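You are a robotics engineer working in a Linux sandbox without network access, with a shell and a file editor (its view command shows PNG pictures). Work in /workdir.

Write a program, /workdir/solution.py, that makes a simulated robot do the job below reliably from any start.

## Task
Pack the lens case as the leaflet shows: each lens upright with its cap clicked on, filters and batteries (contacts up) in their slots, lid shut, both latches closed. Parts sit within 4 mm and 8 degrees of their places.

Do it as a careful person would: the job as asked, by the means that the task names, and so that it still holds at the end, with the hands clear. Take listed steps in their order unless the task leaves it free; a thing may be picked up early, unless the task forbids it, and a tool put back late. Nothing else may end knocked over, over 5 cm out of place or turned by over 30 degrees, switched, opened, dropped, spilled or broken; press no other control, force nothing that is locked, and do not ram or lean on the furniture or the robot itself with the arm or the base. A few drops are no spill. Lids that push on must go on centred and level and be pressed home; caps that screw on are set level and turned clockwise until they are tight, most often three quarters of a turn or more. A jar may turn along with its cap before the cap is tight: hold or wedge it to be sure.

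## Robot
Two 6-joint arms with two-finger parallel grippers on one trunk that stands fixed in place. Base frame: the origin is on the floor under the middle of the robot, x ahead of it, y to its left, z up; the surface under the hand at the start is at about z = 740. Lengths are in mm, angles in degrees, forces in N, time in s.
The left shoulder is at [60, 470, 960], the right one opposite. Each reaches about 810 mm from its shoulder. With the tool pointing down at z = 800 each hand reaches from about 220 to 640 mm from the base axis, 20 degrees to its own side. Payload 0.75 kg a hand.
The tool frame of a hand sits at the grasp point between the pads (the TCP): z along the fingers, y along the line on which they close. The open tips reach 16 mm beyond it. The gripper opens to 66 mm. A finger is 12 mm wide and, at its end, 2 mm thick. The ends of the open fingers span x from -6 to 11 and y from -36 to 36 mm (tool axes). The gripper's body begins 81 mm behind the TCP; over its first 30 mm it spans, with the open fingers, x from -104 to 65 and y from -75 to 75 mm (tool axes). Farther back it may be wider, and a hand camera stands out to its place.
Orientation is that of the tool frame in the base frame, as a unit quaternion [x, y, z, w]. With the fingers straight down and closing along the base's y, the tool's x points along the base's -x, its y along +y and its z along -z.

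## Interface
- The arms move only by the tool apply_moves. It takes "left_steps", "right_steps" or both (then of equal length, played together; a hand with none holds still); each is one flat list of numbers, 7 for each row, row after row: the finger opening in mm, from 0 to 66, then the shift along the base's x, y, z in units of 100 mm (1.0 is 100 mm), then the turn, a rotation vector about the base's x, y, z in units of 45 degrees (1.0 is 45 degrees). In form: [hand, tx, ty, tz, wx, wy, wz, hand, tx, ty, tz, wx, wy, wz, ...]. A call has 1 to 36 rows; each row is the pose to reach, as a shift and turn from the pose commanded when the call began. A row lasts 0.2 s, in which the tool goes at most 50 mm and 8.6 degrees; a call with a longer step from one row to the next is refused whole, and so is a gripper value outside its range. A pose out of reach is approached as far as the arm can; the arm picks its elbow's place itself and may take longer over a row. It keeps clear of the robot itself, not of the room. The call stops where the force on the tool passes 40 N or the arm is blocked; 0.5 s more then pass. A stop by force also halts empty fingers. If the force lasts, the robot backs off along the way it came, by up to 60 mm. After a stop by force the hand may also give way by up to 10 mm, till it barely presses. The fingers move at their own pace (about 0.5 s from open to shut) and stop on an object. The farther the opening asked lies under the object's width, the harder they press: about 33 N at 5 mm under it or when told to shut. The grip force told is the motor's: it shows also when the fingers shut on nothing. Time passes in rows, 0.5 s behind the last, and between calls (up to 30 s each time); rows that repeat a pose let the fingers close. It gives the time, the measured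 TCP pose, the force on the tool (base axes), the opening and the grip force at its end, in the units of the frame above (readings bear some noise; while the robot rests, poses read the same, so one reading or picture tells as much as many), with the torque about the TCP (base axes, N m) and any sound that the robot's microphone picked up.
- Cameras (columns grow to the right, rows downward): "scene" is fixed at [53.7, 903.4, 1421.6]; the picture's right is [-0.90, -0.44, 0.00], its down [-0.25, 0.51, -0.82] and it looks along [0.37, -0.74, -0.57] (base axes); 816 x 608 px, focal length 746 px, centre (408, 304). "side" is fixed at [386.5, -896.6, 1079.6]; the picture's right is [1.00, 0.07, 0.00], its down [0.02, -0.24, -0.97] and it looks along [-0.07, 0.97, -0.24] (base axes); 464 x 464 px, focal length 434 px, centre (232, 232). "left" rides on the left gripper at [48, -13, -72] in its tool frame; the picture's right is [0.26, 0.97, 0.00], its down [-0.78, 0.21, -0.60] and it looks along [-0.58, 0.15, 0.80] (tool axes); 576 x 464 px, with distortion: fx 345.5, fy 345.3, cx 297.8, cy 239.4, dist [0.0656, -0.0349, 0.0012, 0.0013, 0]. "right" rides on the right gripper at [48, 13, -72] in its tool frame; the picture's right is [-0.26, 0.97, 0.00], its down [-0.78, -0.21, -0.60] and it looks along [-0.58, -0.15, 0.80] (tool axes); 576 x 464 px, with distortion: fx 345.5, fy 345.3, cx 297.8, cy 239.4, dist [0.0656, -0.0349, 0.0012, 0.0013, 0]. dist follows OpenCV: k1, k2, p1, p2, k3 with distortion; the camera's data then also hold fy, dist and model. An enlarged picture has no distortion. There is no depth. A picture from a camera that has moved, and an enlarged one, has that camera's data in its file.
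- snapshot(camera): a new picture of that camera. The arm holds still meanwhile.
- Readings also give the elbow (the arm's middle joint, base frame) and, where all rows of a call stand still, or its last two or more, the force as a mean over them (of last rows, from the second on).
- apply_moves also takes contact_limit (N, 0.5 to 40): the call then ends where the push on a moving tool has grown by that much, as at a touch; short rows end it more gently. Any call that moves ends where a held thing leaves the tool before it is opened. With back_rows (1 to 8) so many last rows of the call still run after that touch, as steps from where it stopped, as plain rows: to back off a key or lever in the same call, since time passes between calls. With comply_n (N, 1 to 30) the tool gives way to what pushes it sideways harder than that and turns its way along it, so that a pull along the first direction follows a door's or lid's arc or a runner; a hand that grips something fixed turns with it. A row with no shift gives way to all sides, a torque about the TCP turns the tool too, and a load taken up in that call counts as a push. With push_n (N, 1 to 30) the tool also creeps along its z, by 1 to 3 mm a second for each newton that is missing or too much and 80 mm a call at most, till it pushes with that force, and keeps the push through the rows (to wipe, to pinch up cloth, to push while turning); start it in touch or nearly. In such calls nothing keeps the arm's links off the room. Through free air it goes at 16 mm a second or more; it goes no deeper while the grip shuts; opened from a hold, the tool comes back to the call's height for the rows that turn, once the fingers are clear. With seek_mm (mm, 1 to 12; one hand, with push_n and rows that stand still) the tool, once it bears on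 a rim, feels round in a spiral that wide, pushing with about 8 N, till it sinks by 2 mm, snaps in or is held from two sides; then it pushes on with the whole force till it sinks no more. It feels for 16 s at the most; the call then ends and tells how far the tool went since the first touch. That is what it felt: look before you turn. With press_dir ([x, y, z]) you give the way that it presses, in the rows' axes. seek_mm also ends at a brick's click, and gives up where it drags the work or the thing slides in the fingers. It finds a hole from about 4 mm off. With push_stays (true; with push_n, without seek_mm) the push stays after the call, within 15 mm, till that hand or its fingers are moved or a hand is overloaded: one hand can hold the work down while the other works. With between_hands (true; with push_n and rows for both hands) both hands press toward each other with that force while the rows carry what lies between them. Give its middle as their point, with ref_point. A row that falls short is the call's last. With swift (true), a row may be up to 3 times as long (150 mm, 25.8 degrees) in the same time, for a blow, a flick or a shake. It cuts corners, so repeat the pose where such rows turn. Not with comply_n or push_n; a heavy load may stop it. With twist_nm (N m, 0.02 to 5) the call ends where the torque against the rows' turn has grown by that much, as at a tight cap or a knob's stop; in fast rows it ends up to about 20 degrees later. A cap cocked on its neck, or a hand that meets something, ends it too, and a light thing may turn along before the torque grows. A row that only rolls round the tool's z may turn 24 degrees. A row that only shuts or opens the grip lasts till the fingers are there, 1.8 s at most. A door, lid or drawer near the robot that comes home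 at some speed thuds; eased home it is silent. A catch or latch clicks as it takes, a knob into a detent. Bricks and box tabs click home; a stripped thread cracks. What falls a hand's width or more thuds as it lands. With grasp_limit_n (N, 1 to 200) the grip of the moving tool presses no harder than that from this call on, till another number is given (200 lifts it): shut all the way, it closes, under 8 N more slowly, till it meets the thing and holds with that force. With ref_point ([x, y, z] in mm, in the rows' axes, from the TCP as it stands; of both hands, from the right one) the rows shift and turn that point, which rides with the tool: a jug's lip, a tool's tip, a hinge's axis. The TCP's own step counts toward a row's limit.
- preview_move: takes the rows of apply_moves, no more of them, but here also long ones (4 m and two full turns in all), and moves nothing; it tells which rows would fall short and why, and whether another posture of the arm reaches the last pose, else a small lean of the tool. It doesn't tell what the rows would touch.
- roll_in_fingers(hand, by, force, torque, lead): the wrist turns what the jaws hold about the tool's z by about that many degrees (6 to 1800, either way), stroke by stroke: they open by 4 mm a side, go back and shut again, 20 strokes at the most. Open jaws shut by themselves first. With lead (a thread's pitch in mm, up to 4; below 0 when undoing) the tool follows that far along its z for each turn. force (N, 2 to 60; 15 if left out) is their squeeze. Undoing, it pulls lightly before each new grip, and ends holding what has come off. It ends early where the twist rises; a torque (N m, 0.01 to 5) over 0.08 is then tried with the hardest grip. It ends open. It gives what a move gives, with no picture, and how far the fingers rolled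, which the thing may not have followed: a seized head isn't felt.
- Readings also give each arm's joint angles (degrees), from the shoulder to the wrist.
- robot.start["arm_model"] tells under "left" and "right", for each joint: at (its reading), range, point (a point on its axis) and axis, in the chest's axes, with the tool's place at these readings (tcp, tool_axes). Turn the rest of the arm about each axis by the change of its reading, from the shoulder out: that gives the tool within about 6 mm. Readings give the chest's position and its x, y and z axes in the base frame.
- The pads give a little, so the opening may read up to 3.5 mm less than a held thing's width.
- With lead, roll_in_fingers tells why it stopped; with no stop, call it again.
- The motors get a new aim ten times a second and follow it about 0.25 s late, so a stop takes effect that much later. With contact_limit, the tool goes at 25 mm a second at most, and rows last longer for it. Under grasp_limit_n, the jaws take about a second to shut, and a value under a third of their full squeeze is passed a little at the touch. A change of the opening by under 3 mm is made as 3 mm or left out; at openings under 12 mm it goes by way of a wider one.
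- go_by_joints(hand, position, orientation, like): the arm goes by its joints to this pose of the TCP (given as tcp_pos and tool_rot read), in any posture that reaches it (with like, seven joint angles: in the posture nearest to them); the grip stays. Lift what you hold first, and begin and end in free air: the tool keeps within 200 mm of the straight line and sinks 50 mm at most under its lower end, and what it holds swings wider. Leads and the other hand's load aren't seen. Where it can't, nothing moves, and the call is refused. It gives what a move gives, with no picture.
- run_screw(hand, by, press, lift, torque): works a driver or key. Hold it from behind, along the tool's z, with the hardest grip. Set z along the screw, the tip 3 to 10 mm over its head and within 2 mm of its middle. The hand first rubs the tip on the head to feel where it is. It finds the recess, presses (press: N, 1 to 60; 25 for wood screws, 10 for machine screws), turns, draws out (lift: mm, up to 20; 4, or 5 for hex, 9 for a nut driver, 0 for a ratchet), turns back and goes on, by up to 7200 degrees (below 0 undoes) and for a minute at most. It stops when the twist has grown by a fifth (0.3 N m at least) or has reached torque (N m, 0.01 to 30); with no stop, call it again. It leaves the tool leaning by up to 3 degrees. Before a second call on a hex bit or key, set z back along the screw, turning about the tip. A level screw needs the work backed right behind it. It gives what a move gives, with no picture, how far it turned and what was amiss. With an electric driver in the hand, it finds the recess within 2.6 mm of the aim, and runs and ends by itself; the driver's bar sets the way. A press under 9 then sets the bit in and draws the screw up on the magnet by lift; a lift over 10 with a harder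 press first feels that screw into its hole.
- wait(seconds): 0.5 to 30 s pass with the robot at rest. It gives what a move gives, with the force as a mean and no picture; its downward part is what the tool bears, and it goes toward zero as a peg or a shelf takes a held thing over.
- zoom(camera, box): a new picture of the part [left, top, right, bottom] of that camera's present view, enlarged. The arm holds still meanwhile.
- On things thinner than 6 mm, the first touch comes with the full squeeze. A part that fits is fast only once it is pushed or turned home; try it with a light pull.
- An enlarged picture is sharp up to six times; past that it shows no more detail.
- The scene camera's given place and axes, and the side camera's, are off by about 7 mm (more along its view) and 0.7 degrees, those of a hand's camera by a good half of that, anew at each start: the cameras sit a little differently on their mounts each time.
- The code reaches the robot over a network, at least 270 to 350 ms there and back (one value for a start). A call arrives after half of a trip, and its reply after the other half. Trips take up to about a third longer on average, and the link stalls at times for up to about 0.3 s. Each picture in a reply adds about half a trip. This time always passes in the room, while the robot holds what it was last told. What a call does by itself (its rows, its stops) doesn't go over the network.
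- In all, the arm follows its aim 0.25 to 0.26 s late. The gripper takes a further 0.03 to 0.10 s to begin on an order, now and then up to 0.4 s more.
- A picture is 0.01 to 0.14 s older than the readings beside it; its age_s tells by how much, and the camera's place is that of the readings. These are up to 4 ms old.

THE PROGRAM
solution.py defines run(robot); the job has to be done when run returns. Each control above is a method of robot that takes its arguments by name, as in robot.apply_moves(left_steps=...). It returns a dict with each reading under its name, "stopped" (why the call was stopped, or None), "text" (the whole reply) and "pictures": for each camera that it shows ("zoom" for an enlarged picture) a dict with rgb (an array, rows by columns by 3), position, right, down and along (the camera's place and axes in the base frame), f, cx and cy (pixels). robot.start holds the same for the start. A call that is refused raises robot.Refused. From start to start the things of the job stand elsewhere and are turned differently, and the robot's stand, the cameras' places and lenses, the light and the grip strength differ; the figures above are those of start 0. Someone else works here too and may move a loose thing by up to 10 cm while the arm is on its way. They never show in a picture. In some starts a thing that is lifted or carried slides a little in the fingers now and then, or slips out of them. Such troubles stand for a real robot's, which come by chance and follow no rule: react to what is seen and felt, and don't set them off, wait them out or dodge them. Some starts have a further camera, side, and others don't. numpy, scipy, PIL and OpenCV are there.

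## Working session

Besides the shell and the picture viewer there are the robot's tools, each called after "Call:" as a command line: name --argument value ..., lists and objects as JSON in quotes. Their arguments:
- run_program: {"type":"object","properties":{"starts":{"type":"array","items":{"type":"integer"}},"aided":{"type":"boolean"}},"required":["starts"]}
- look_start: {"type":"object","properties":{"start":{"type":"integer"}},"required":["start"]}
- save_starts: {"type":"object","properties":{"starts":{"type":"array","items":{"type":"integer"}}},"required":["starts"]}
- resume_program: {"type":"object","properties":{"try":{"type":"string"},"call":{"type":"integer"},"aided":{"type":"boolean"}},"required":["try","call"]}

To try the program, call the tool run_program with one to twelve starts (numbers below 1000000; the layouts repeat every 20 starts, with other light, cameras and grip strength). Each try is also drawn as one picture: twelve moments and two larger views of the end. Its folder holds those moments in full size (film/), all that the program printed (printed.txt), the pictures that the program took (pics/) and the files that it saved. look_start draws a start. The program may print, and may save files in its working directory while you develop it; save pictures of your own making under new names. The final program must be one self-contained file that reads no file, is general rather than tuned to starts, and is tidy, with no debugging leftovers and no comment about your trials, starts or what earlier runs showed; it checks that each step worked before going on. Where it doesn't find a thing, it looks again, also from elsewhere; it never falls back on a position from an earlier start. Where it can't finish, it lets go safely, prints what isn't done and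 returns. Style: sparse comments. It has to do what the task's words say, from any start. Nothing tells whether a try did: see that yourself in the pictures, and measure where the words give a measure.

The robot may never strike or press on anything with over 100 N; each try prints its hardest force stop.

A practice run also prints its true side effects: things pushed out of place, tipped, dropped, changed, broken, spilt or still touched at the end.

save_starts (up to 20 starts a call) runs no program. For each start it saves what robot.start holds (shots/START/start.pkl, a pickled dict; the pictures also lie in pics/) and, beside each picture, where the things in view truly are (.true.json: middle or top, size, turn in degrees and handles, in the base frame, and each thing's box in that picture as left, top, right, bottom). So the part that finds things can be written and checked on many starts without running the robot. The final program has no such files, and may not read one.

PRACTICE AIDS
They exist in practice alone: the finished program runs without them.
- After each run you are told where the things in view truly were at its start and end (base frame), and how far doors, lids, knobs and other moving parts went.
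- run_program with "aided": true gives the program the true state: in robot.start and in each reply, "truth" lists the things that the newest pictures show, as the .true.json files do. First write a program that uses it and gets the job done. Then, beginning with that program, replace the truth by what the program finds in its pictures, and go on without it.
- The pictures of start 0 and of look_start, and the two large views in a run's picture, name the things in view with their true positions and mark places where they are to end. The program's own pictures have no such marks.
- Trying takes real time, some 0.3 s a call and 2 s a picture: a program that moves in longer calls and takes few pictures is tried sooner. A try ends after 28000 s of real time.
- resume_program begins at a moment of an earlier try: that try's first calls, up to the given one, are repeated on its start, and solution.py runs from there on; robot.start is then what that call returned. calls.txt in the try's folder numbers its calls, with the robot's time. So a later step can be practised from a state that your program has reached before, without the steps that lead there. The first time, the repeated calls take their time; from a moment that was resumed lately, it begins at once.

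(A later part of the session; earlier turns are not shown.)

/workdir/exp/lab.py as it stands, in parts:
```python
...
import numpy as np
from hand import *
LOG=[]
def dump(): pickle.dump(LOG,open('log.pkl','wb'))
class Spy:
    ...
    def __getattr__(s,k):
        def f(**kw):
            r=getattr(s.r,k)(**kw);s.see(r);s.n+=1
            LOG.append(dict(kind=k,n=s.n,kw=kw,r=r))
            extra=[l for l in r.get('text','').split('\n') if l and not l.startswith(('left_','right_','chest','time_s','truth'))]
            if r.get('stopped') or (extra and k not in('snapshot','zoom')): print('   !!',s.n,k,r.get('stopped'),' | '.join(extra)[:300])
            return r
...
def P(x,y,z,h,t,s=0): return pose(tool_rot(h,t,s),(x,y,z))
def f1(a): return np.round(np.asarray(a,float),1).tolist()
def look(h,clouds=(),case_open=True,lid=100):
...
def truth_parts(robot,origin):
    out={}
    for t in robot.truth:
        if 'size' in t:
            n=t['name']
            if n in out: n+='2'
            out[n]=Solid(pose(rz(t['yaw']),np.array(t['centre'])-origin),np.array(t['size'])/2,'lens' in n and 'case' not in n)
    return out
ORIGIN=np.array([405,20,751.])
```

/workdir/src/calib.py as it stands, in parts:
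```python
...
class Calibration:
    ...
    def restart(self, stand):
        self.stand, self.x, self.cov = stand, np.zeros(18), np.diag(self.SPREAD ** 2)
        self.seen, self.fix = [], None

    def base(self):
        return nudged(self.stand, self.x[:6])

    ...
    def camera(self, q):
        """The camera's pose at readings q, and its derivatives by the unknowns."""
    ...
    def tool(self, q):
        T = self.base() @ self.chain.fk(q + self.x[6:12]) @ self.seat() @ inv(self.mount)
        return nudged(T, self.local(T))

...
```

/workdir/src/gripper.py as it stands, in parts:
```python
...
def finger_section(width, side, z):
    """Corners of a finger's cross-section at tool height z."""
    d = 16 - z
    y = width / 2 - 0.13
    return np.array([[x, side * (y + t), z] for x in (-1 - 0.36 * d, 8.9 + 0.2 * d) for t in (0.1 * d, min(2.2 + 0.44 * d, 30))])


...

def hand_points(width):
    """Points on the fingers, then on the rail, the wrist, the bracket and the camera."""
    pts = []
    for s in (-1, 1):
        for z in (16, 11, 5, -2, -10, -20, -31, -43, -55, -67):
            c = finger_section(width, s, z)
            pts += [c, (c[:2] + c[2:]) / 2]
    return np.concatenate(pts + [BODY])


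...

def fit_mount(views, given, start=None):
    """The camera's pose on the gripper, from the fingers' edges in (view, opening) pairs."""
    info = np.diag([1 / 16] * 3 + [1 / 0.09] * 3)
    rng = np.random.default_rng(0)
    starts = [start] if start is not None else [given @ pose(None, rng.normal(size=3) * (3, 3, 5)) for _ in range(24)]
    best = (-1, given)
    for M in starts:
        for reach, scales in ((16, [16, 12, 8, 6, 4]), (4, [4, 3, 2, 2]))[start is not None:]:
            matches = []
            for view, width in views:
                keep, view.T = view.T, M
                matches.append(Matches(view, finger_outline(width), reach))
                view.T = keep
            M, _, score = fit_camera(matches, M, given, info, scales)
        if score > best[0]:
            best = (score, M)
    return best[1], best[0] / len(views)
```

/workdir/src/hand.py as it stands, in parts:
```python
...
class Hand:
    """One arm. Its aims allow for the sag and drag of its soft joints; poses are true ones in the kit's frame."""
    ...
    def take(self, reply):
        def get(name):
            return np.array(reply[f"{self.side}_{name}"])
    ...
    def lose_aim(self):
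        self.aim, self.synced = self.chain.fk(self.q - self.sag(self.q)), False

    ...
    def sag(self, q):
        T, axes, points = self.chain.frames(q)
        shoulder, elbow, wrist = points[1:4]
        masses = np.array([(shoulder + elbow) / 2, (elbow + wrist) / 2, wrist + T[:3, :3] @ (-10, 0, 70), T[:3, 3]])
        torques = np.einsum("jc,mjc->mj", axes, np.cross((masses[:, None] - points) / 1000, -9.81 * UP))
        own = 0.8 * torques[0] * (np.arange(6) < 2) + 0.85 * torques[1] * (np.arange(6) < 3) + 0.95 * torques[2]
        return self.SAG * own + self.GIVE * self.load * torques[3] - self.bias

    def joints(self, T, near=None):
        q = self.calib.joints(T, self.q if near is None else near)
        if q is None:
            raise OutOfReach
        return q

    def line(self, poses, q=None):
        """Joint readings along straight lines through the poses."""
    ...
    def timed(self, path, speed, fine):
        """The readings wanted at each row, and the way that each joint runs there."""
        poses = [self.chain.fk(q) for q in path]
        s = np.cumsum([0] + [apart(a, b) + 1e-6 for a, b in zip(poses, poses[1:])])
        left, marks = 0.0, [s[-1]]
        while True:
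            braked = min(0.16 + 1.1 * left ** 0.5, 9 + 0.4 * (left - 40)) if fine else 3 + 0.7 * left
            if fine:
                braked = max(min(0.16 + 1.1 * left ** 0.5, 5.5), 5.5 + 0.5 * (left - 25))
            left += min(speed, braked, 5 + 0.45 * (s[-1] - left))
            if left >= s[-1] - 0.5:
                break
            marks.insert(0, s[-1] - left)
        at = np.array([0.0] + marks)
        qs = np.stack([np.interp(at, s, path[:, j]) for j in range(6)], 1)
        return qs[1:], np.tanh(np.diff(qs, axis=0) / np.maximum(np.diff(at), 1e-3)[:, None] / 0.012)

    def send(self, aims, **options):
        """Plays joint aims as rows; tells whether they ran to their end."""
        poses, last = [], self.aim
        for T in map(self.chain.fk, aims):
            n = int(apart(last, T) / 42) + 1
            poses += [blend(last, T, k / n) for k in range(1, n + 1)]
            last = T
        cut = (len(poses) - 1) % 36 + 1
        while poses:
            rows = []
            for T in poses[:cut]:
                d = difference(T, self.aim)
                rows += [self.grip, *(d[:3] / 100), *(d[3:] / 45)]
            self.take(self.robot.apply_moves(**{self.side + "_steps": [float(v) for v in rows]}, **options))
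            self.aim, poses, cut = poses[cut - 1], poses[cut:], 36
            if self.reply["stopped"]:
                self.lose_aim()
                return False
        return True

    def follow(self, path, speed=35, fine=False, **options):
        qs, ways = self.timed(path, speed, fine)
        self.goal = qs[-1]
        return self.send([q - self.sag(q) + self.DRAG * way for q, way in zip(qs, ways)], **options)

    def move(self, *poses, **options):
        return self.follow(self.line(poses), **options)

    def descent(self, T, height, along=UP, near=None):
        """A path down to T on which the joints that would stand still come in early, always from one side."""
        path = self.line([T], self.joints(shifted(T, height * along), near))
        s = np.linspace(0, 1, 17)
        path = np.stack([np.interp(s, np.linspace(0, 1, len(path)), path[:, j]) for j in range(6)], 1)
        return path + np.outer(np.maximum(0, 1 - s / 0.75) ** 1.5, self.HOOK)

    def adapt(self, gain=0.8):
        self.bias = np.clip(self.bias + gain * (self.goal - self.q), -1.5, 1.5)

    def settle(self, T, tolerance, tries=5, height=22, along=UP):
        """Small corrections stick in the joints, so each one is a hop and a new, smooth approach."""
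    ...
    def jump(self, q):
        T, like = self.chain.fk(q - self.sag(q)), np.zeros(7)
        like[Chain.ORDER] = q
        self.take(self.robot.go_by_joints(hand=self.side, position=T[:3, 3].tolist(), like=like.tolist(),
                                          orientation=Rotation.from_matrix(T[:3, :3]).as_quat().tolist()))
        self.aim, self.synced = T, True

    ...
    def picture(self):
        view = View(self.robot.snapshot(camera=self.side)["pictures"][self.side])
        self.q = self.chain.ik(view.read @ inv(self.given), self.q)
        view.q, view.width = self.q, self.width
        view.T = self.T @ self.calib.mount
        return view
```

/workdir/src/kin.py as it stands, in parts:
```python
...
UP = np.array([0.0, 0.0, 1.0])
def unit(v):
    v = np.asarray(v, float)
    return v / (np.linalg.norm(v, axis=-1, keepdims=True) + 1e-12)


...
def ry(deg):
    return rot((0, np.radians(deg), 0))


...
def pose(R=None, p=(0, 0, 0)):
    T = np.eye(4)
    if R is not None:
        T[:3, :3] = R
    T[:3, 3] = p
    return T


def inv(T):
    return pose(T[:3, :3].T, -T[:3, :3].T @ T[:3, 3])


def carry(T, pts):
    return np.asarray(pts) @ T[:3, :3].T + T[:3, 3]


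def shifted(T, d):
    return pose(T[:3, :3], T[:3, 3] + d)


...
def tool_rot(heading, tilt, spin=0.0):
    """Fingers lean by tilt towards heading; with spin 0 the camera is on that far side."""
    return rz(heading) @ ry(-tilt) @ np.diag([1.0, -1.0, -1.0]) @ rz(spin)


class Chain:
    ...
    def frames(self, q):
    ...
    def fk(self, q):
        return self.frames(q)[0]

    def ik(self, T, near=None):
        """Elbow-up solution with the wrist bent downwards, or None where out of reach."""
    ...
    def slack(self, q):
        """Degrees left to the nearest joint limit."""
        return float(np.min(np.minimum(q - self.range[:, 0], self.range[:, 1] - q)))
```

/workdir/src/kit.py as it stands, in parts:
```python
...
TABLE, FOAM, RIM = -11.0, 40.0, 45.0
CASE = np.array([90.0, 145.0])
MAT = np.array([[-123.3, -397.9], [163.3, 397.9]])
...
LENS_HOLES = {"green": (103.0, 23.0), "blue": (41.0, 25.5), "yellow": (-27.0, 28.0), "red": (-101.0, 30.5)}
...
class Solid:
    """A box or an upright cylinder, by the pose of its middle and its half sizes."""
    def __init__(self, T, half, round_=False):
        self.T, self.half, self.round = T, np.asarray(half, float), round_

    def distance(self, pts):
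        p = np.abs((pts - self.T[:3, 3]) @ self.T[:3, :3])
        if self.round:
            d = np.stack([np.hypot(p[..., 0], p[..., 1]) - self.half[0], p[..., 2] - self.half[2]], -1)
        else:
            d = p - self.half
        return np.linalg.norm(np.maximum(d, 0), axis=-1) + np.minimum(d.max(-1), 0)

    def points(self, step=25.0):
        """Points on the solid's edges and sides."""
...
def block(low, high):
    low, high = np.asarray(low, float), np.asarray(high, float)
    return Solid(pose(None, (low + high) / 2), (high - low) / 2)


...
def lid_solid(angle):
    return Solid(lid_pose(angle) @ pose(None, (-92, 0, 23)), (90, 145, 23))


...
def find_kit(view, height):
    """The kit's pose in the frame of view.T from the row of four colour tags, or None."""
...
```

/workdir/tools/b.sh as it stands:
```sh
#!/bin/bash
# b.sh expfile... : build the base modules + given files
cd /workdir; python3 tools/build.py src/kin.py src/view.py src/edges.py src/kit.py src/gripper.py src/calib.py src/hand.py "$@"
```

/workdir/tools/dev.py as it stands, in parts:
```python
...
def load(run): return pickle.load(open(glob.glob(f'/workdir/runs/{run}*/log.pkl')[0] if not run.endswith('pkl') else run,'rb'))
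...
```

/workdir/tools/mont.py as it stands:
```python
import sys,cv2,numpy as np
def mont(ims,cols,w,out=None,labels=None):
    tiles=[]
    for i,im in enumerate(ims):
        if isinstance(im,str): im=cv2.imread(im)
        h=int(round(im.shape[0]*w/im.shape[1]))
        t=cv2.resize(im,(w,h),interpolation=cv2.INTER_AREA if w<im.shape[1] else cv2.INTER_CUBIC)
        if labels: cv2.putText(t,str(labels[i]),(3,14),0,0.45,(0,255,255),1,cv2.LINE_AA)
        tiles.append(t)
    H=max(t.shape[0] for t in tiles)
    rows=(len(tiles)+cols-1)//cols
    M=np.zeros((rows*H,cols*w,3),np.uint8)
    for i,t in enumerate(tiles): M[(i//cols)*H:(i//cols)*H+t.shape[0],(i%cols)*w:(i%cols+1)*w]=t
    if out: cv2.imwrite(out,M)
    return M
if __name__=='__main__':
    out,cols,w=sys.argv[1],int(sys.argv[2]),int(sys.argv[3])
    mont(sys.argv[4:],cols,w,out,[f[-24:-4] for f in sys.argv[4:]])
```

View /workdir/tmp/m.png

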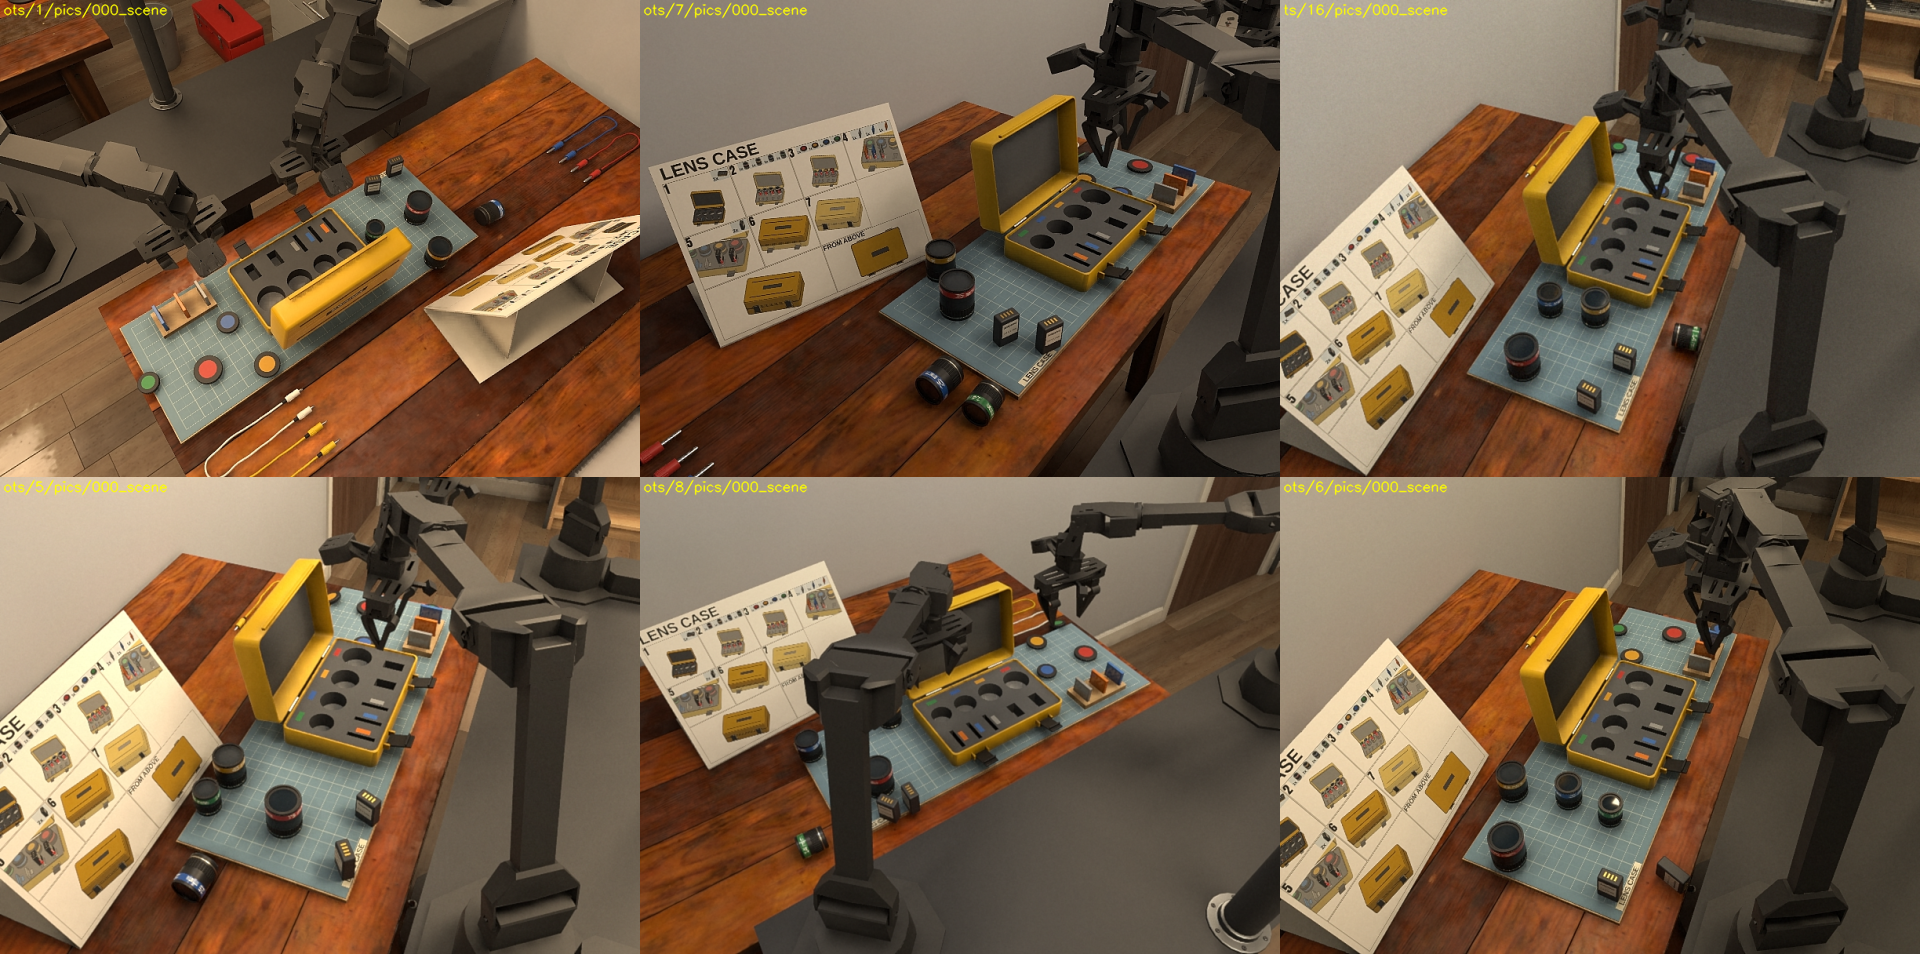

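```bash
cd /workdir; python3 - <<'E'
s=open('src/hand.py').read()
s=s.replace('''            if self.reply["stopped"]:
                self.lose_aim()
                return False
''','''            if self.reply["stopped"] or "short by" in self.reply["text"]:
                self.lose_aim()
                return False
''')
s=s.replace("self.chain.fk(self.q - self.sag(self.q)), False","self.chain.fk(self.q), False")
s=s.replace('''            braked = min(0.16 + 1.1 * left ** 0.5, 9 + 0.4 * (left - 40)) if fine else 3 + 0.7 * left
            if fine:
                braked = max(min(0.16 + 1.1 * left ** 0.5, 5.5), 5.5 + 0.5 * (left - 25))
''','''            braked = max(min(0.16 + 1.1 * left ** 0.5, 5.5), 0.5 * left - 7) if fine else 3 + 0.7 * left
''')
s=s.replace('''        if q is None:
            raise OutOfReach
''','''        if q is None or self.chain.slack(q) < 2.5:
            raise OutOfReach
''')
open('src/hand.py','w').write(s)
s=open('src/gripper.py').read()
a=s.index('def hand_points');b=s.index('def fit_mount')
s=s[:a]+'''def finger_points(width):
    pts = []
    for s in (-1, 1):
        for z in (16, 11, 5, -2, -10, -20, -31, -43, -55, -67):
            c = finger_section(width, s, z)
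            pts += [c, (c[:2] + c[2:]) / 2]
    return np.concatenate(pts)


# The rail, the wrist, the bracket on its two levels, and the camera.
BODY = np.concatenate([block(*b).points(18) for b in (
    ((-22, -76, -112), (24, 76, -81)), ((-36, -28, -215), (26, 28, -112)), ((-106, -23, -150), (-40, 23, -104)),
    ((-132, -23, -145), (-92, 23, -97)), ((32, -26, -98), (66, 26, -66)))])


'''+s[b:]
open('src/gripper.py','w').write(s)
s=open('src/kit.py').read()
s=s.replace('''        self.T, self.half, self.round = T, np.asarray(half, float), round_
''','''        self.T, self.half, self.round = T, np.asarray(half, float), round_

    def at(self, T):
        return Solid(T, self.half, self.round)
''')
open('src/kit.py','w').write(s)
E
cat > src/plan.py <<'E'
import numpy as np
from hand import *

PINCH = np.array([3.9, 0.0, 12.0])


def furniture(hand):
    """What stands fixed: table, mat, case, latches, leaflet, and the robot's own platform."""
    solids = [block((-400, -900, -200), (900, 1200, TABLE)), block((*MAT[0], TABLE), (*MAT[1], 0)),
              block((*-CASE, 0), (*CASE, FOAM)), block((-112, -345, 0), (-38, -185, 16))]
    for s in (-1, 1):
        solids += [block((88 * s - 2, -145, 0), (88 * s + 2, 145, RIM)), block((-90, 143 * s - 2, 0), (90, 143 * s + 2, RIM)),
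                   block((-140, 85 * s - 17, 15), (-90, 85 * s + 17, 38))]
    solids.append(Solid(pose(ry(22), (180, 420, TABLE)) @ pose(None, (50, 0, 165)), (50, 290, 165)))
    platform = block((-400, -800, 600), (168, 800, 823))
    return solids + [platform.at(hand.calib.base() @ platform.T)]


def nearest(pts, solids, far=40.0):
    low, high = pts.min(0), pts.max(0)
    middle, radius = (low + high) / 2, np.linalg.norm(high - low) / 2
    return min([far] + [s.distance(pts).min() for s in solids if s.distance(middle) < radius + far])


def body_points(hand, T, q):
    elbow, wrist = carry(hand.calib.base(), hand.chain.frames(q)[2][2:4])
    return np.vstack([carry(T, BODY), np.linspace(wrist, elbow, 8) - 32 * UP])


def posture(hand, T):
    """Joint readings for a pose that leaves room to work, or None."""
    q = hand.calib.joints(T)
    if q is None or hand.chain.slack(q) < 7 or q[4] < 14 or abs(q[3]) > 115 or q[2] < 24:
        return None
    return q


def stance(hand, T, width, solids, rise=30.0):
    """How ill a pose suits the arm and its surroundings, coming down from above; None where it won't do."""
    q = posture(hand, T)
    if q is None or posture(hand, shifted(T, rise * UP)) is None:
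        return None
    fingers = carry(T, finger_points(width))
    tips = nearest(np.vstack([fingers + h * UP for h in (0, rise / 2, rise)]), solids[2:])
    floor = nearest(fingers, solids[:2])
    if tips < 1 or floor < 0.3:
        return None
    body = body_points(hand, T, q)
    room = min(nearest(body, solids), nearest(body + rise * UP, solids))
    if room < 9:
        return None
    return 6 / min(tips, 8) + 40 / min(room - 5, 25) + abs(q[3]) / 60 + 25 / min(q[4], 45) + 60 / min(q[2], 50) \
        + 4 / min(hand.chain.slack(q), 20)


def route(hand, goal, solids, held=None):
    """Joint path to the readings goal: up, across and down, clear of the solids; held is in the tool's frame."""
    ends = [hand.T, hand.calib.tool(goal)]
    carried = finger_points(hand.width)[::2]
    if held is not None:
        carried = np.vstack([carried, held.points(15)])

    def room(q):
        T = hand.calib.tool(q)
        return min(nearest(carry(T, carried), solids), nearest(body_points(hand, T, q), solids))

    def clear(path, needs):
        return all(hand.chain.slack(q) > 3 and room(q) > need for q, need in zip(path, np.broadcast_to(needs, len(path))))

    def climb(q, T, z, back):
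        if z <= T[2, 3] + 5:
            return q[None]
        to_shoulder = unit((carry(hand.calib.base(), hand.chain.shoulder) - T[:3, 3]) * (1, 1, 0))
        rise = z - T[2, 3]
        stops = [shifted(T, min(rise, 60) * UP), shifted(T, rise * UP + back * max(0, rise - 60) * to_shoulder)]
        try:
            path = hand.line(stops, q)
        except OutOfReach:
            return None
        return path if path[:, 4].min() > 6 and clear(path[2::2], min(room(q), 8) - 3) else None

    def across(a, b):
        return np.linspace(a, b, int(np.abs(a - b).max() / 4) + 2)

    options = sorted(((z, pull) for z in (0, 90, 120, 150, 190, 240, 310) for pull in (0, 70, 150)),
                     key=lambda o: sum(max(0, o[0] - T[2, 3]) for T in ends) + 1.2 * o[1])
    climbs = {}
    for margin in (22, 12):
        for z, pull in options:
            if z not in climbs:
                climbs[z] = [next((p for p in (climb(q, T, z, back) for back in (0, 0.6)) if p is not None), None)
                             for q, T in zip((hand.q, goal), ends)]
            up, down = climbs[z]
            if up is None or down is None:
                continue
            middle = (up[-1] + down[-1]) / 2
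            if pull:
                middle = hand.calib.joints(shifted(hand.calib.tool(middle), (-pull, 0, pull / 4)), middle)
                if middle is None:
                    continue
            over = np.vstack([across(up[-1], middle)[:-1], across(middle, down[-1])])
            if clear(over[::-1], margin):
                return np.vstack([up[:-1], over, down[::-1][1:]])
    raise OutOfReach
E
cat >> exp/lab.py <<'E'
def solids(h,parts,skip=(),lid=100):
    return furniture(h)+[lid_solid(lid)]+[p for n,p in parts.items() if n not in skip and n!='lens case']
def travel(h,T,sol,held=None,height=0,fine=True):
    t=time.process_time()
    if not h.synced: h.jump(h.q)
    if height:
        d=h.descent(T,height,near=h.calib.joints(T));path=np.vstack([route(h,d[0],sol,held),d[1:]])
    else: path=route(h,h.calib.joints(T),sol,held)
    t=time.process_time()-t
    if t>1: print('  route time',round(t,1))
    return h.follow(path,fine=fine)
def G(p,phi,t):
    R=tool_rot(phi,t);return pose(R,np.array(p,float)-R@PINCH)
def best(h,p,tilts,w,sol,phis=range(0,360,10)):
    o=[(stance(h,G(p,a,t),w,sol),a,t) for a in phis for t in tilts]
    o=[x for x in o if x[0] is not None]
    return min(o) if o else None
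def setup(h):
    s=1 if h.side=='left' else -1
    h.jump(h.chain.ik(P(380,20+s*30,960,-20*s,25)))
    v=h.picture();K=find_kit(v,751)
    h.calib.restart(inv(K))
    look(h)
    travel(h,P(-30,-s*20,170,-90*s,25),solids(h,{}),fine=False);look(h)
    travel(h,P(-10,s*220,170,0,15),solids(h,{}),fine=False);look(h)
    return K
E
sed -i "s/'time_s','truth'))/'time_s','truth','left joints allow','right joints allow'))/" exp/lab.py
cat > exp/e5.py <<'E'
from lab import *
def run(robot):
    robot=Spy(robot)
    try:
        parts=truth_parts(robot,ORIGIN)
        L=Hand(robot,'left');R=Hand(robot,'right')
        R.jump(R.chain.ik(P(330,-420,1050,0,10,180)))
        setup(L)
        for name,col,tilt in (('long lens','red',27),('portrait lens','yellow',15),('normal lens','blue',0),('wide lens','green',10)):
            p=parts[name];c=p.T[:3,3];hh=2*p.half[2];sol=solids(L,parts,[name]);y,r=LENS_HOLES[col]
            a=best(L,(c[0],c[1],hh-12),[tilt],66,sol);b=best(L,(28,y,hh-12+8),[tilt],2*r+4,sol);print(name,a,b)
            if a is None or b is None: continue
            Gp=G((c[0],c[1],hh-12),a[1],tilt)
            L.fingers(66)
            travel(L,shifted(Gp,(0,0,24)),sol+[p],height=25);print(' first',f1(L.T[:3,3]-Gp[:3,3]));L.adapt(1);look(L)
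            print(' hover',L.settle(shifted(Gp,(0,0,24)),1.0),f1(L.T[:3,3]-Gp[:3,3]),L.bias.round(2))
            L.move(Gp,speed=8,fine=True);print(' at grasp',f1(L.T[:3,3]-Gp[:3,3]),f1(L.force))
            L.fingers(0,grasp_limit_n=20);print(' shut',L.width,L.squeeze,f1(L.T[:3,3]-Gp[:3,3]),f1(L.force))
            look(L);held=p.at(inv(L.T)@p.T)
            H=G((28,y,FOAM+hh-12+4),b[1],tilt)
            up=shifted(Gp,(0,0,30));L.move(up,fine=True);print(' lifted',f1(L.T[:3,3]-up[:3,3]),(L.q-L.goal).round(2),L.width,f1(L.force))
            travel(L,shifted(H,(0,0,6)),sol,held,25);print(' first',f1(L.T[:3,3]-H[:3,3]),(L.q-L.goal).round(2));L.adapt(1)
            v=look(L,[held.at(L.T@held.T).points()])
            for k in range(3):
                ok=L.settle(H,0.7,1);print(' hover',ok,f1(L.T[:3,3]-H[:3,3]),L.bias.round(2))
                if ok: break
            v=look(L,[held.at(L.T@held.T).points()])
            print(' truth',[(t['centre'],t['tilt']) for t in robot.truth if t['name']==name],f1((L.T@held.T)[:3,3]+ORIGIN))
            L.move(shifted(H,(0,0,-12)),speed=3);print(' down 12',f1(L.T[:3,3]-H[:3,3]),f1(L.force))
            if L.T[2,3]-H[2,3]>-9:
                L.take(robot.apply_moves(left_steps=[0.]*7*3,push_n=6,seek_mm=5,press_dir=[0,0,-1]));print(' seek',f1(L.T[:3,3]-H[:3,3]),f1(L.force));L.lose_aim()
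            look(L,[held.at(L.T@held.T).points()])
            if L.T[2,3]-H[2,3]<-9:
                for d in (-25,-34,-42):
                    if FOAM+hh-8+d<FOAM+7: break
                    T=L.T;T[2,3]=H[2,3]+d
                    L.move(T,speed=5);print(' down',d,f1(L.T[:3,3]-H[:3,3]),f1(L.force))
            L.fingers(min(66,2*r+5));look(L)
            print(' truth',[(t['centre'],t['tilt']) for t in robot.truth if t['name'] in (name,'lens case')])
            L.move(shifted(L.T,(0,0,50)));look(L)
            parts[name]=p.at(pose(None,(28,y,8+hh/2)))
    finally: dump()
E
sed -i 's#src/hand.py#src/hand.py src/plan.py#' tools/b.sh; sed -i 's/^from hand import/from plan import/' exp/lab.py; tools/b.sh exp/lab.py exp/e5.py
```

```text
(no output)
```

Call:
run_program --starts '[0]' --aided true

```text
start 0: the program crashed; ended at 192 s after 74 calls; force stops 0; side effects: none; picture: runs/009_start0/film.png
truly, at the start (base frame, mm): wide lens middle [431.0, 207.0, 776.0], turned 0.0 degrees; normal lens middle [518.0, 407.0, 779.0], turned 146.0 degrees; portrait lens middle [525.0, 245.0, 782.0], turned -90.0 degrees; long lens middle [284.0, 255.0, 785.0], turned -52.0 degrees; amber filter middle [330.0, -245.0, 778.0], turned -90.0 degrees; daylight filter middle [330.0, -295.0, 778.0], turned -90.0 degrees; dense filter middle [330.0, -195.0, 778.0], turned -90.0 degrees; camera battery middle [379.0, 277.0, 779.0], turned 100.0 degrees; camera battery middle [393.0, 346.0, 779.0], turned 111.0 degrees; wide lens cap middle [341.0, -344.0, 756.0], turned 3.0 degrees; normal lens cap middle [580.0, -304.0, 753.0], turned -13.0 degrees; portrait lens cap middle [477.0, -200.0, 756.0], turned -156.0 degrees; long lens cap middle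 [430.0, -300.0, 756.0], turned -90.0 degrees; left case latch middle [287.0, 105.0, 780.0], turned to 75.0 degrees (shut 0.0, open 75.0); lens case lid middle [552.0, 20.0, 882.0], turned to 100.0 degrees (shut 0.0, open 100.0); lens case middle [399.0, 20.0, 773.0], turned -90.0 degrees
truly, at the end (base frame, mm): wide lens middle [431.0, 207.0, 776.0], turned 0.0 degrees; normal lens middle [475.0, 381.0, 776.0], turned 121.0 degrees; portrait lens middle [434.0, -6.0, 790.0], turned -70.0 degrees; long lens middle [434.0, -82.0, 793.0], turned 128.0 degrees; amber filter middle [330.0, -245.0, 778.0], turned -90.0 degrees; daylight filter middle [330.0, -295.0, 778.0], turned -90.0 degrees; dense filter middle [330.0, -195.0, 778.0], turned -90.0 degrees; camera battery middle [379.0, 277.0, 779.0], turned 100.0 degrees; camera battery middle [393.0, 346.0, 779.0], turned 111.0 degrees; wide lens cap middle [341.0, -344.0, 756.0], turned 3.0 degrees; normal lens cap middle [580.0, -304.0, 753.0], turned -13.0 degrees; portrait lens cap middle [477.0, -200.0, 756.0], turned -156.0 degrees; long lens cap middle [430.0, -300.0, 756.0], turned -90.0 degrees; leaflet middle [691.0, 380.0, 873.0], turned -92.0 degrees; lens case lid middle [552.0, 20.0, 882.0], turned to 100.0 degrees (shut 0.0, open 100.0); left case latch middle [287.0, 105.0, 780.0], turned to 75.0 degrees (shut 0.0, open 75.0)
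truly, parts that move: left case latch turns from 0 (shut) to 75 (open) degrees: 75 at the start, 75 to 75 on the way, 75 at the end; lens case lid turns from 0 (shut) to 100 (open) degrees: 100 at the start, 100 to 100 on the way, 100 at the end; right case latch turns from 0 (shut) to 75 (open) degrees: 75 at the start, 75 to 75 on the way, 75 at the end
th [([434.0, -81.0, 828.0], 0)] [434.2, -80.9, 828.3]
 down 12 [-0.1, 0.3, -10.7] [2.9, -4.1, -0.2]
 down -25 [0.1, 0.1, -23.2] [-1.4, 1.5, -0.9]
 down -34 [0.0, 0.4, -31.0] [0.7, -1.9, -0.8]
 down -42 [0.6, -0.8, -36.6] [0.0, -1.0, 3.3]
 truth [([434.0, -82.0, 793.0], 0), ([399.0, 20.0, 773.0], 0)]
portrait lens (np.float64(4.475585032800291), 310, 15) (np.float64(4.429741021757367), 330, 15)
 first [1.5, 0.0, 28.1]
 hover True [-0.3, -0.8, 22.8] [-0.11  0.21 -0.13 -0.02 -0.01 -0.16]
 at grasp [0.4, -0.8, -1.3] [-0.5, -0.6, 2.5]
 shut 53.2 18.6 [0.4, -1.2, -1.5] [-1.3, 0.0, 4.2]
 lifted [-1.4, 0.2, -7.1] [ 0.06  0.9  -0.25 -0.09  0.25 -0.44] 53.2 [-0.1, -1.0, -6.3]
 first [-0.8, -0.4, 3.1] [ 0.13  0.34 -0.11 -0.15  0.05  0.04]
 hover True [-0.2, 0.1, 0.9] [-0.24 -0.13 -0.02  0.13 -0.06 -0.2 ]
 truth [([432.0, -6.0, 829.0], 1)] [432.3, -6.3, 828.2]
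 down 12 [0.5, -0.0, -11.1] [0.4, -0.6, 0.1]
 down -25 [1.1, -0.1, -23.1] [1.0, -1.0, 0.8]
 down -34 [1.2, -0.1, -32.0] [1.2, -1.6, 0.1]
 down -42 [1.9, -0.8, -37.5] [-0.3, -1.4, 5.7]
 truth [([434.0, -6.0, 790.0], 0), ([399.0, 20.0, 773.0], 0)]
normal lens (np.float64(4.3059209897222575), 320, 0) (np.float64(7.099486218116531), 0, 0)
 first [1.5, 0.2, 25.9]
 hover True [-0.4, 0.8, 23.8] [-0.1  -0.09  0.33 -0.11 -0.3  -0.02]
 at grasp [-1.0, 1.0, -0.1] [-0.1, 0.1, 2.3]
 shut 48.1 19.6 [-1.2, 0.4, -0.6] [-2.7, 0.6, 2.2]
 lifted [-0.4, 0.7, -4.0] [-0.07  0.23  0.47 -0.04 -0.83 -0.12] 48.1 [2.2, 0.3, -5.4]
   !! 73 apply_moves stopped in row 7 (left hand): the held thing left the tool; the commanded pose is now the measured one stopped in row 7 (left hand): the held thing left the tool; the commanded pose is now the measured one
 first [82.8, 341.4, 83.8] [-38.74 -23.84  26.83  -0.31  -2.48 272.91]
Traceback (most recent call last):
  File "solution.py", line 960, in run
    ok=L.settle(H,0.7,1);print(' hover',ok,f1(L.T[:3,3]-H[:3,3]),L.bias.round(2))
  File "solution.py", line 733, in settle
    path = self.descent(T, height, along)
  File "solution.py", line 722, in descent
    path = self.line([T], self.joints(shifted(T, height * along), near))
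                          ~~~~~~~~~~~^^^^^^^^^^^^^^^^^^^^^^^^^^^^^^^^^^
  File "solution.py", line 663, in joints
    raise OutOfReach
<run_path>.OutOfReach
```

```bash
cd /workdir; head -12 runs/009_start0/printed.txt | cut -c1-200; ls runs/009_start0/pics | tr '\n' ' '; cd runs/009_start0/pics; python3 /workdir/tools/mont.py /workdir/tmp/m.png 4 480 $(ls *.png | sed -n '9,24p')
```

```text
long lens (np.float64(4.322604535070963), 140, 27) (np.float64(4.666077911930555), 320, 27)
 first [-0.7, -0.9, 24.0]
 hover True [-0.1, 0.3, 23.6] [-0.14  0.03 -0.02 -0.1   0.06 -0.22]
 at grasp [-0.1, 1.3, 0.1] [-0.3, -0.6, 1.3]
 shut 57.5 19.4 [-0.7, 0.5, -0.2] [-0.3, -2.2, 4.9]
 lifted [0.3, 0.4, -2.5] [-0.07  0.54 -0.18 -0.04  0.03 -0.27] 57.5 [0.5, 0.2, -7.2]
 first [-0.5, 1.2, 0.9] [ 0.01  0.5  -0.17 -0.05  0.34 -0.11]
 hover False [0.1, 0.5, 2.6] [-0.12 -0.19 -0.03 -0.06 -0.31 -0.08]
 hover False [-0.7, -0.1, -1.1] [-0.1  -0.17 -0.19 -0.3  -0.19  0.23]
 hover False [-0.1, -1.2, -0.7] [-0.2  -0.47  0.27 -0.12 -0.38  0.04]
 truth [([434.0, -81.0, 828.0], 0)] [434.2, -80.9, 828.3]
 down 12 [-0.1, 0.3, -10.7] [2.9, -4.1, -0.2]
000_left.json 000_left.png 000_right.json 000_right.png 000_scene.json 000_scene.png 000_side.json 000_side.png 004_left.json 004_left.png 005_left.json 005_left.png 009_left.json 009_left.png 013_left.json 013_left.png 017_left.json 017_left.png 022_left.json 022_left.png 028_left.json 028_left.png 033_left.json 033_left.png 036_left.json 036_left.png 042_left.json 042_left.png 044_left.json 044_left.png 052_left.json 052_left.png 063_left.json 063_left.png 071_left.json 071_left.png 073_left.json 073_left.png 075_left.json 075_left.png 081_left.json 081_left.png 083_left.json 083_left.png 089_left.json 089_left.png 093_left.json 093_left.png 097_left.json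 097_left.png 
```

View /workdir/tmp/m.png

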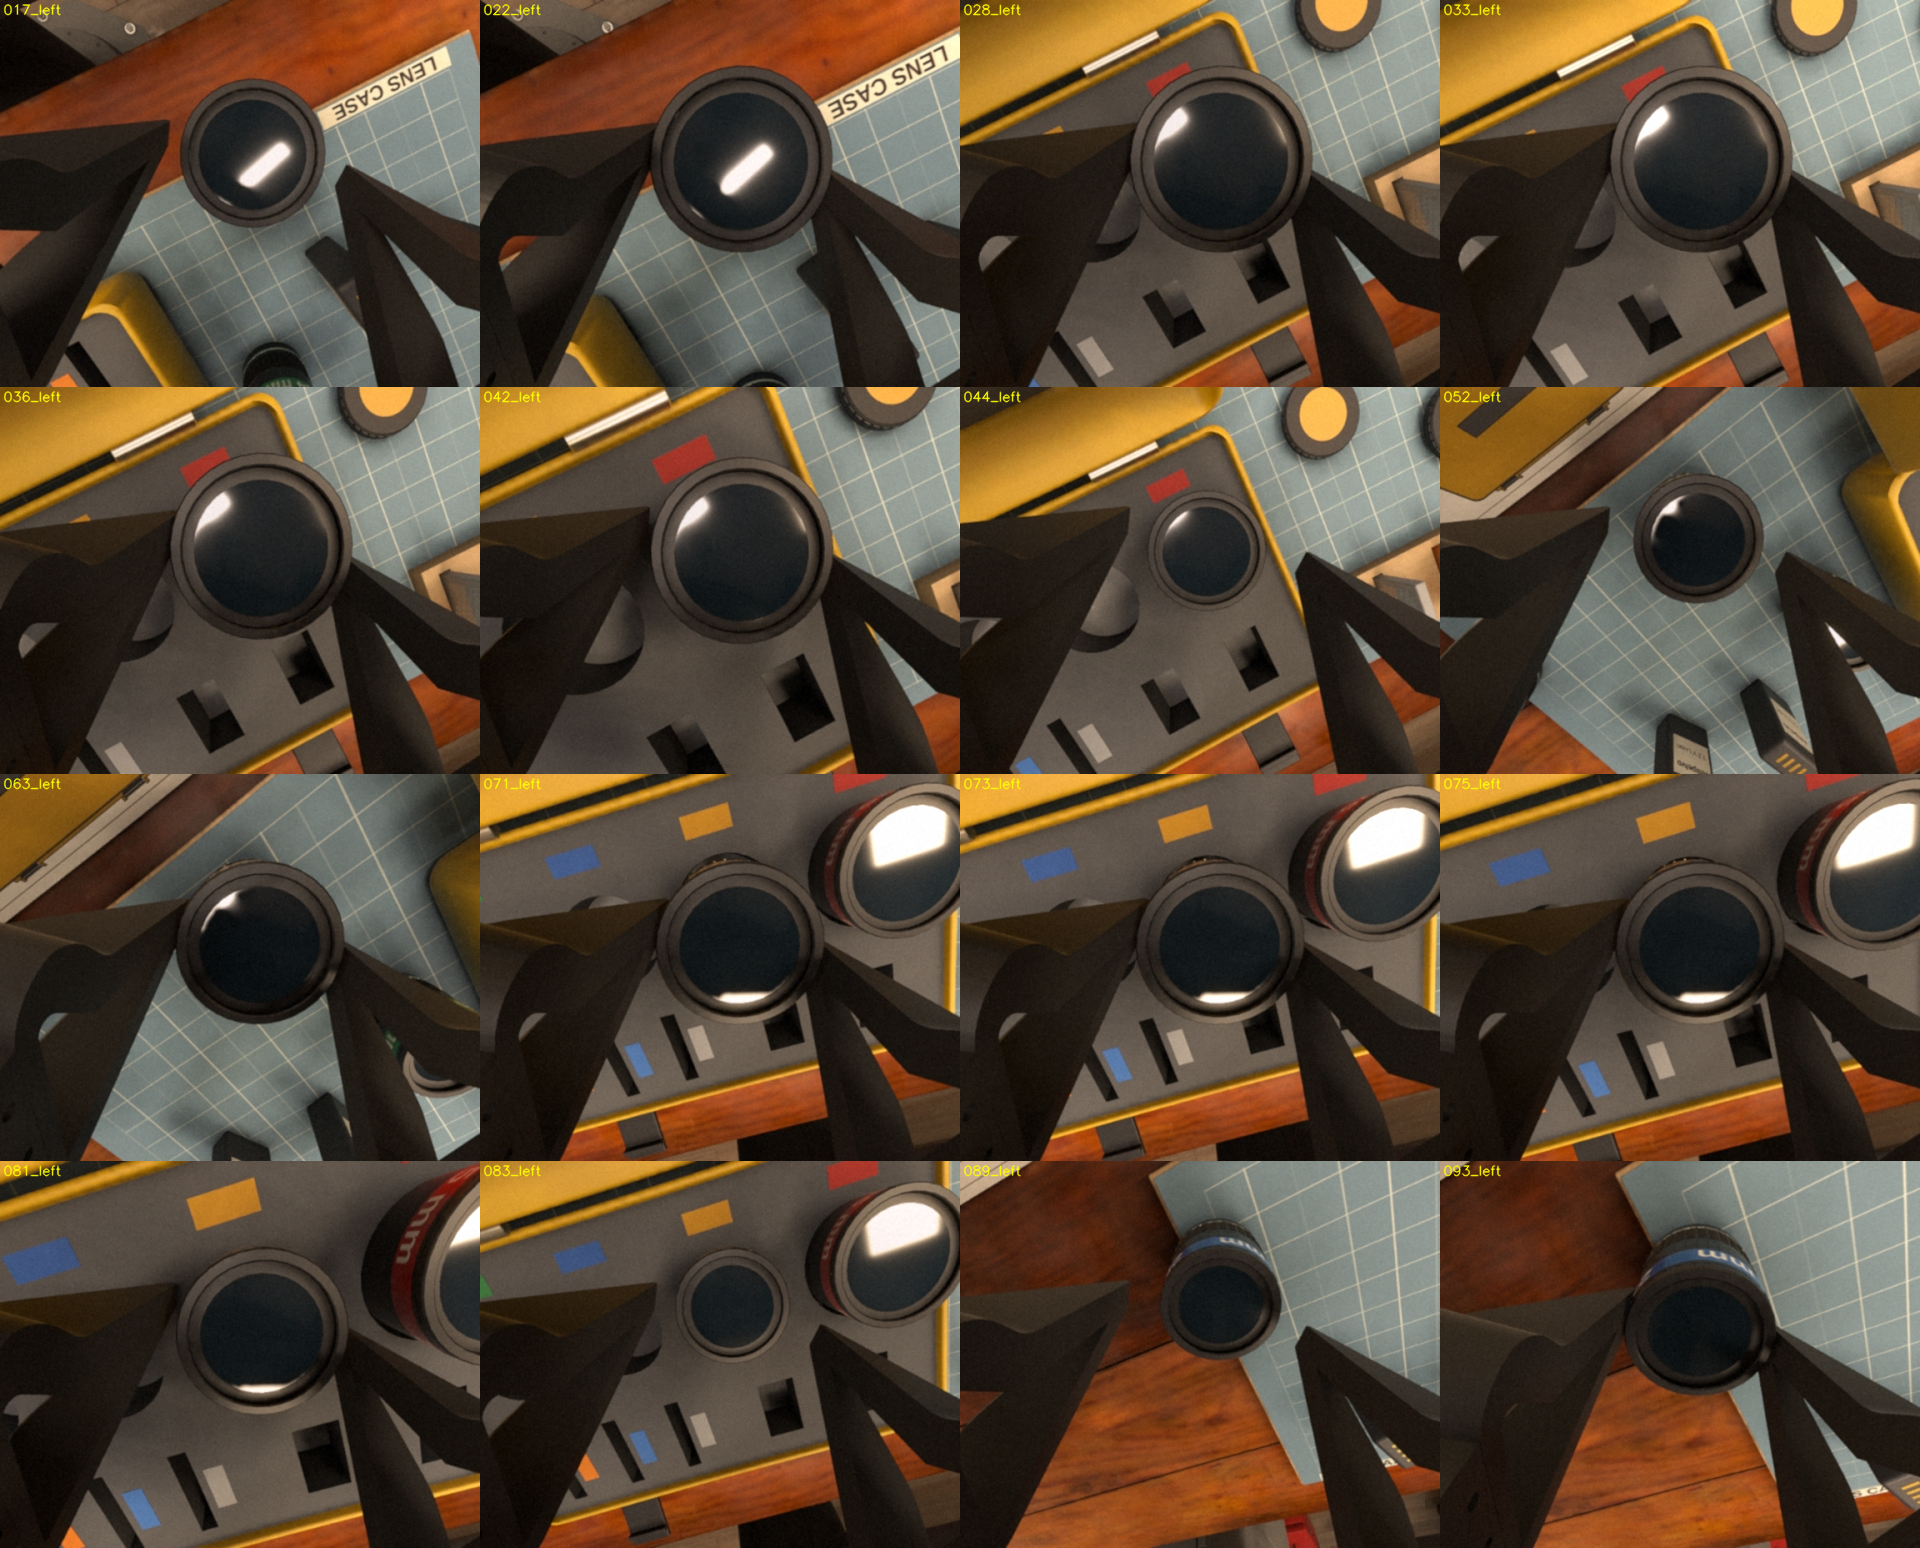

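```bash
cd /workdir
cat >> exp/lab.py <<'E'
def freeze(o):
    if isinstance(o,Spy): return ('@robot',)
    if isinstance(o,dict): return {k:freeze(v) for k,v in o.items()}
    if isinstance(o,(list,tuple)): return type(o)(freeze(v) for v in o)
    if type(o).__name__ in globals() and hasattr(o,'__dict__'): return ('@obj',type(o).__name__,freeze(o.__dict__))
    return o
def thaw(o,robot):
    if isinstance(o,tuple) and o and isinstance(o[0],str):
        if o[0]=='@robot': return robot
        if o[0]=='@obj':
            c=globals()[o[1]];x=c.__new__(c);x.__dict__.update(thaw(o[2],robot));return x
    if isinstance(o,dict): return {k:thaw(v,robot) for k,v in o.items()}
    if isinstance(o,(list,tuple)): return type(o)(thaw(v,robot) for v in o)
    return o
def checkpoint(robot,state):
    pickle.dump((robot.n,freeze(state)),open(f'ck{robot.n}.pkl','wb'));print('CHECKPOINT',robot.n)
def restore(robot,path):
    n,s=pickle.load(open('/workdir/runs/'+path,'rb'));robot.n=n
    return thaw(s,robot)
def tr(robot,*names): return [(t['name'][:8],t['centre'],t.get('tilt'),t.get('yaw',t.get('now'))) for t in robot.truth if t['name'] in names]
def rel(h,T): return f1(h.T[:3,3]-T[:3,3])
def pick(h,parts,name,Gp,w,force,hover):
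    p=parts[name];sol=solids(h,parts,[name])
    h.fingers(w)
    travel(h,shifted(Gp,(0,0,hover)),sol+[p],height=25);h.adapt(1);look(h)
    ok=h.settle(shifted(Gp,(0,0,hover)),1.0,3)
    h.move(Gp,speed=8,fine=True);a=rel(h,Gp)
    h.fingers(0,grasp_limit_n=force);print(' pick',name,ok,a,'shut',h.width,h.squeeze,rel(h,Gp),f1(h.force))
    look(h);held=p.at(inv(h.T)@p.T)
    return held
def hover(h,parts,name,held,H,tol=0.7):
    sol=solids(h,parts,[name])
    h.move(shifted(h.T,(0,0,40)))
    travel(h,shifted(H,(0,0,6)),sol,held,25);h.adapt(1)
    look(h,[held.at(h.T@held.T).points()])
    for k in range(4):
        ok=h.settle(H,tol,1)
        if ok: break
    look(h,[held.at(h.T@held.T).points()])
    print(' hover',k,ok,rel(h,H),h.width,tr(h.robot,name.rstrip('2')),f1((h.T@held.T)[:3,3]+ORIGIN))
E
cat > exp/e6.py <<'E'
from lab import *
def run(robot):
    robot=Spy(robot)
    try:
        parts=truth_parts(robot,ORIGIN)
        L=Hand(robot,'left');R=Hand(robot,'right')
        R.jump(R.chain.ik(P(330,-420,1050,0,10,180)))
        setup(L)
        for name,col,tilt in (('long lens','red',27),('portrait lens','yellow',20),('normal lens','blue',20),('wide lens','green',20)):
            p=parts[name];c=p.T[:3,3];hh=2*p.half[2];sol=solids(L,parts,[name]);y,r=LENS_HOLES[col]
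            gd=9 if col=='green' else 12
            a=best(L,(c[0],c[1],hh-gd),[tilt],66,sol);b=best(L,(28,y,hh-gd+8),[tilt],2*r+4,sol);print(name,a[1:],b[1:])
            held=pick(L,parts,name,G((c[0],c[1],hh-gd),a[1],tilt),66,200,24)
            H=G((28,y,FOAM+hh-gd+4),b[1],tilt)
            hover(L,parts,name,held,H)
            L.move(shifted(H,(0,0,-12)),speed=3);print(' down 12',rel(L,H),f1(L.force))
            if L.T[2,3]-H[2,3]>-9: return
            T=L.T;T[2,3]=H[2,3]-37;L.move(T,speed=6)
            L.fingers(min(66,2*r+5));L.move(shifted(L.T,(0,0,50)));look(L)
            print(' truth',tr(robot,name,'lens case'))
            parts[name]=p.at(pose(None,(28,y,8+hh/2)))
        travel(L,P(-80,400,260,0,10,180),solids(L,parts),fine=False)
        setup(R)
        checkpoint(robot,(L,R,parts))
    finally: dump()
E
tools/b.sh exp/lab.py exp/e6.py
```

```text
(no output)
```

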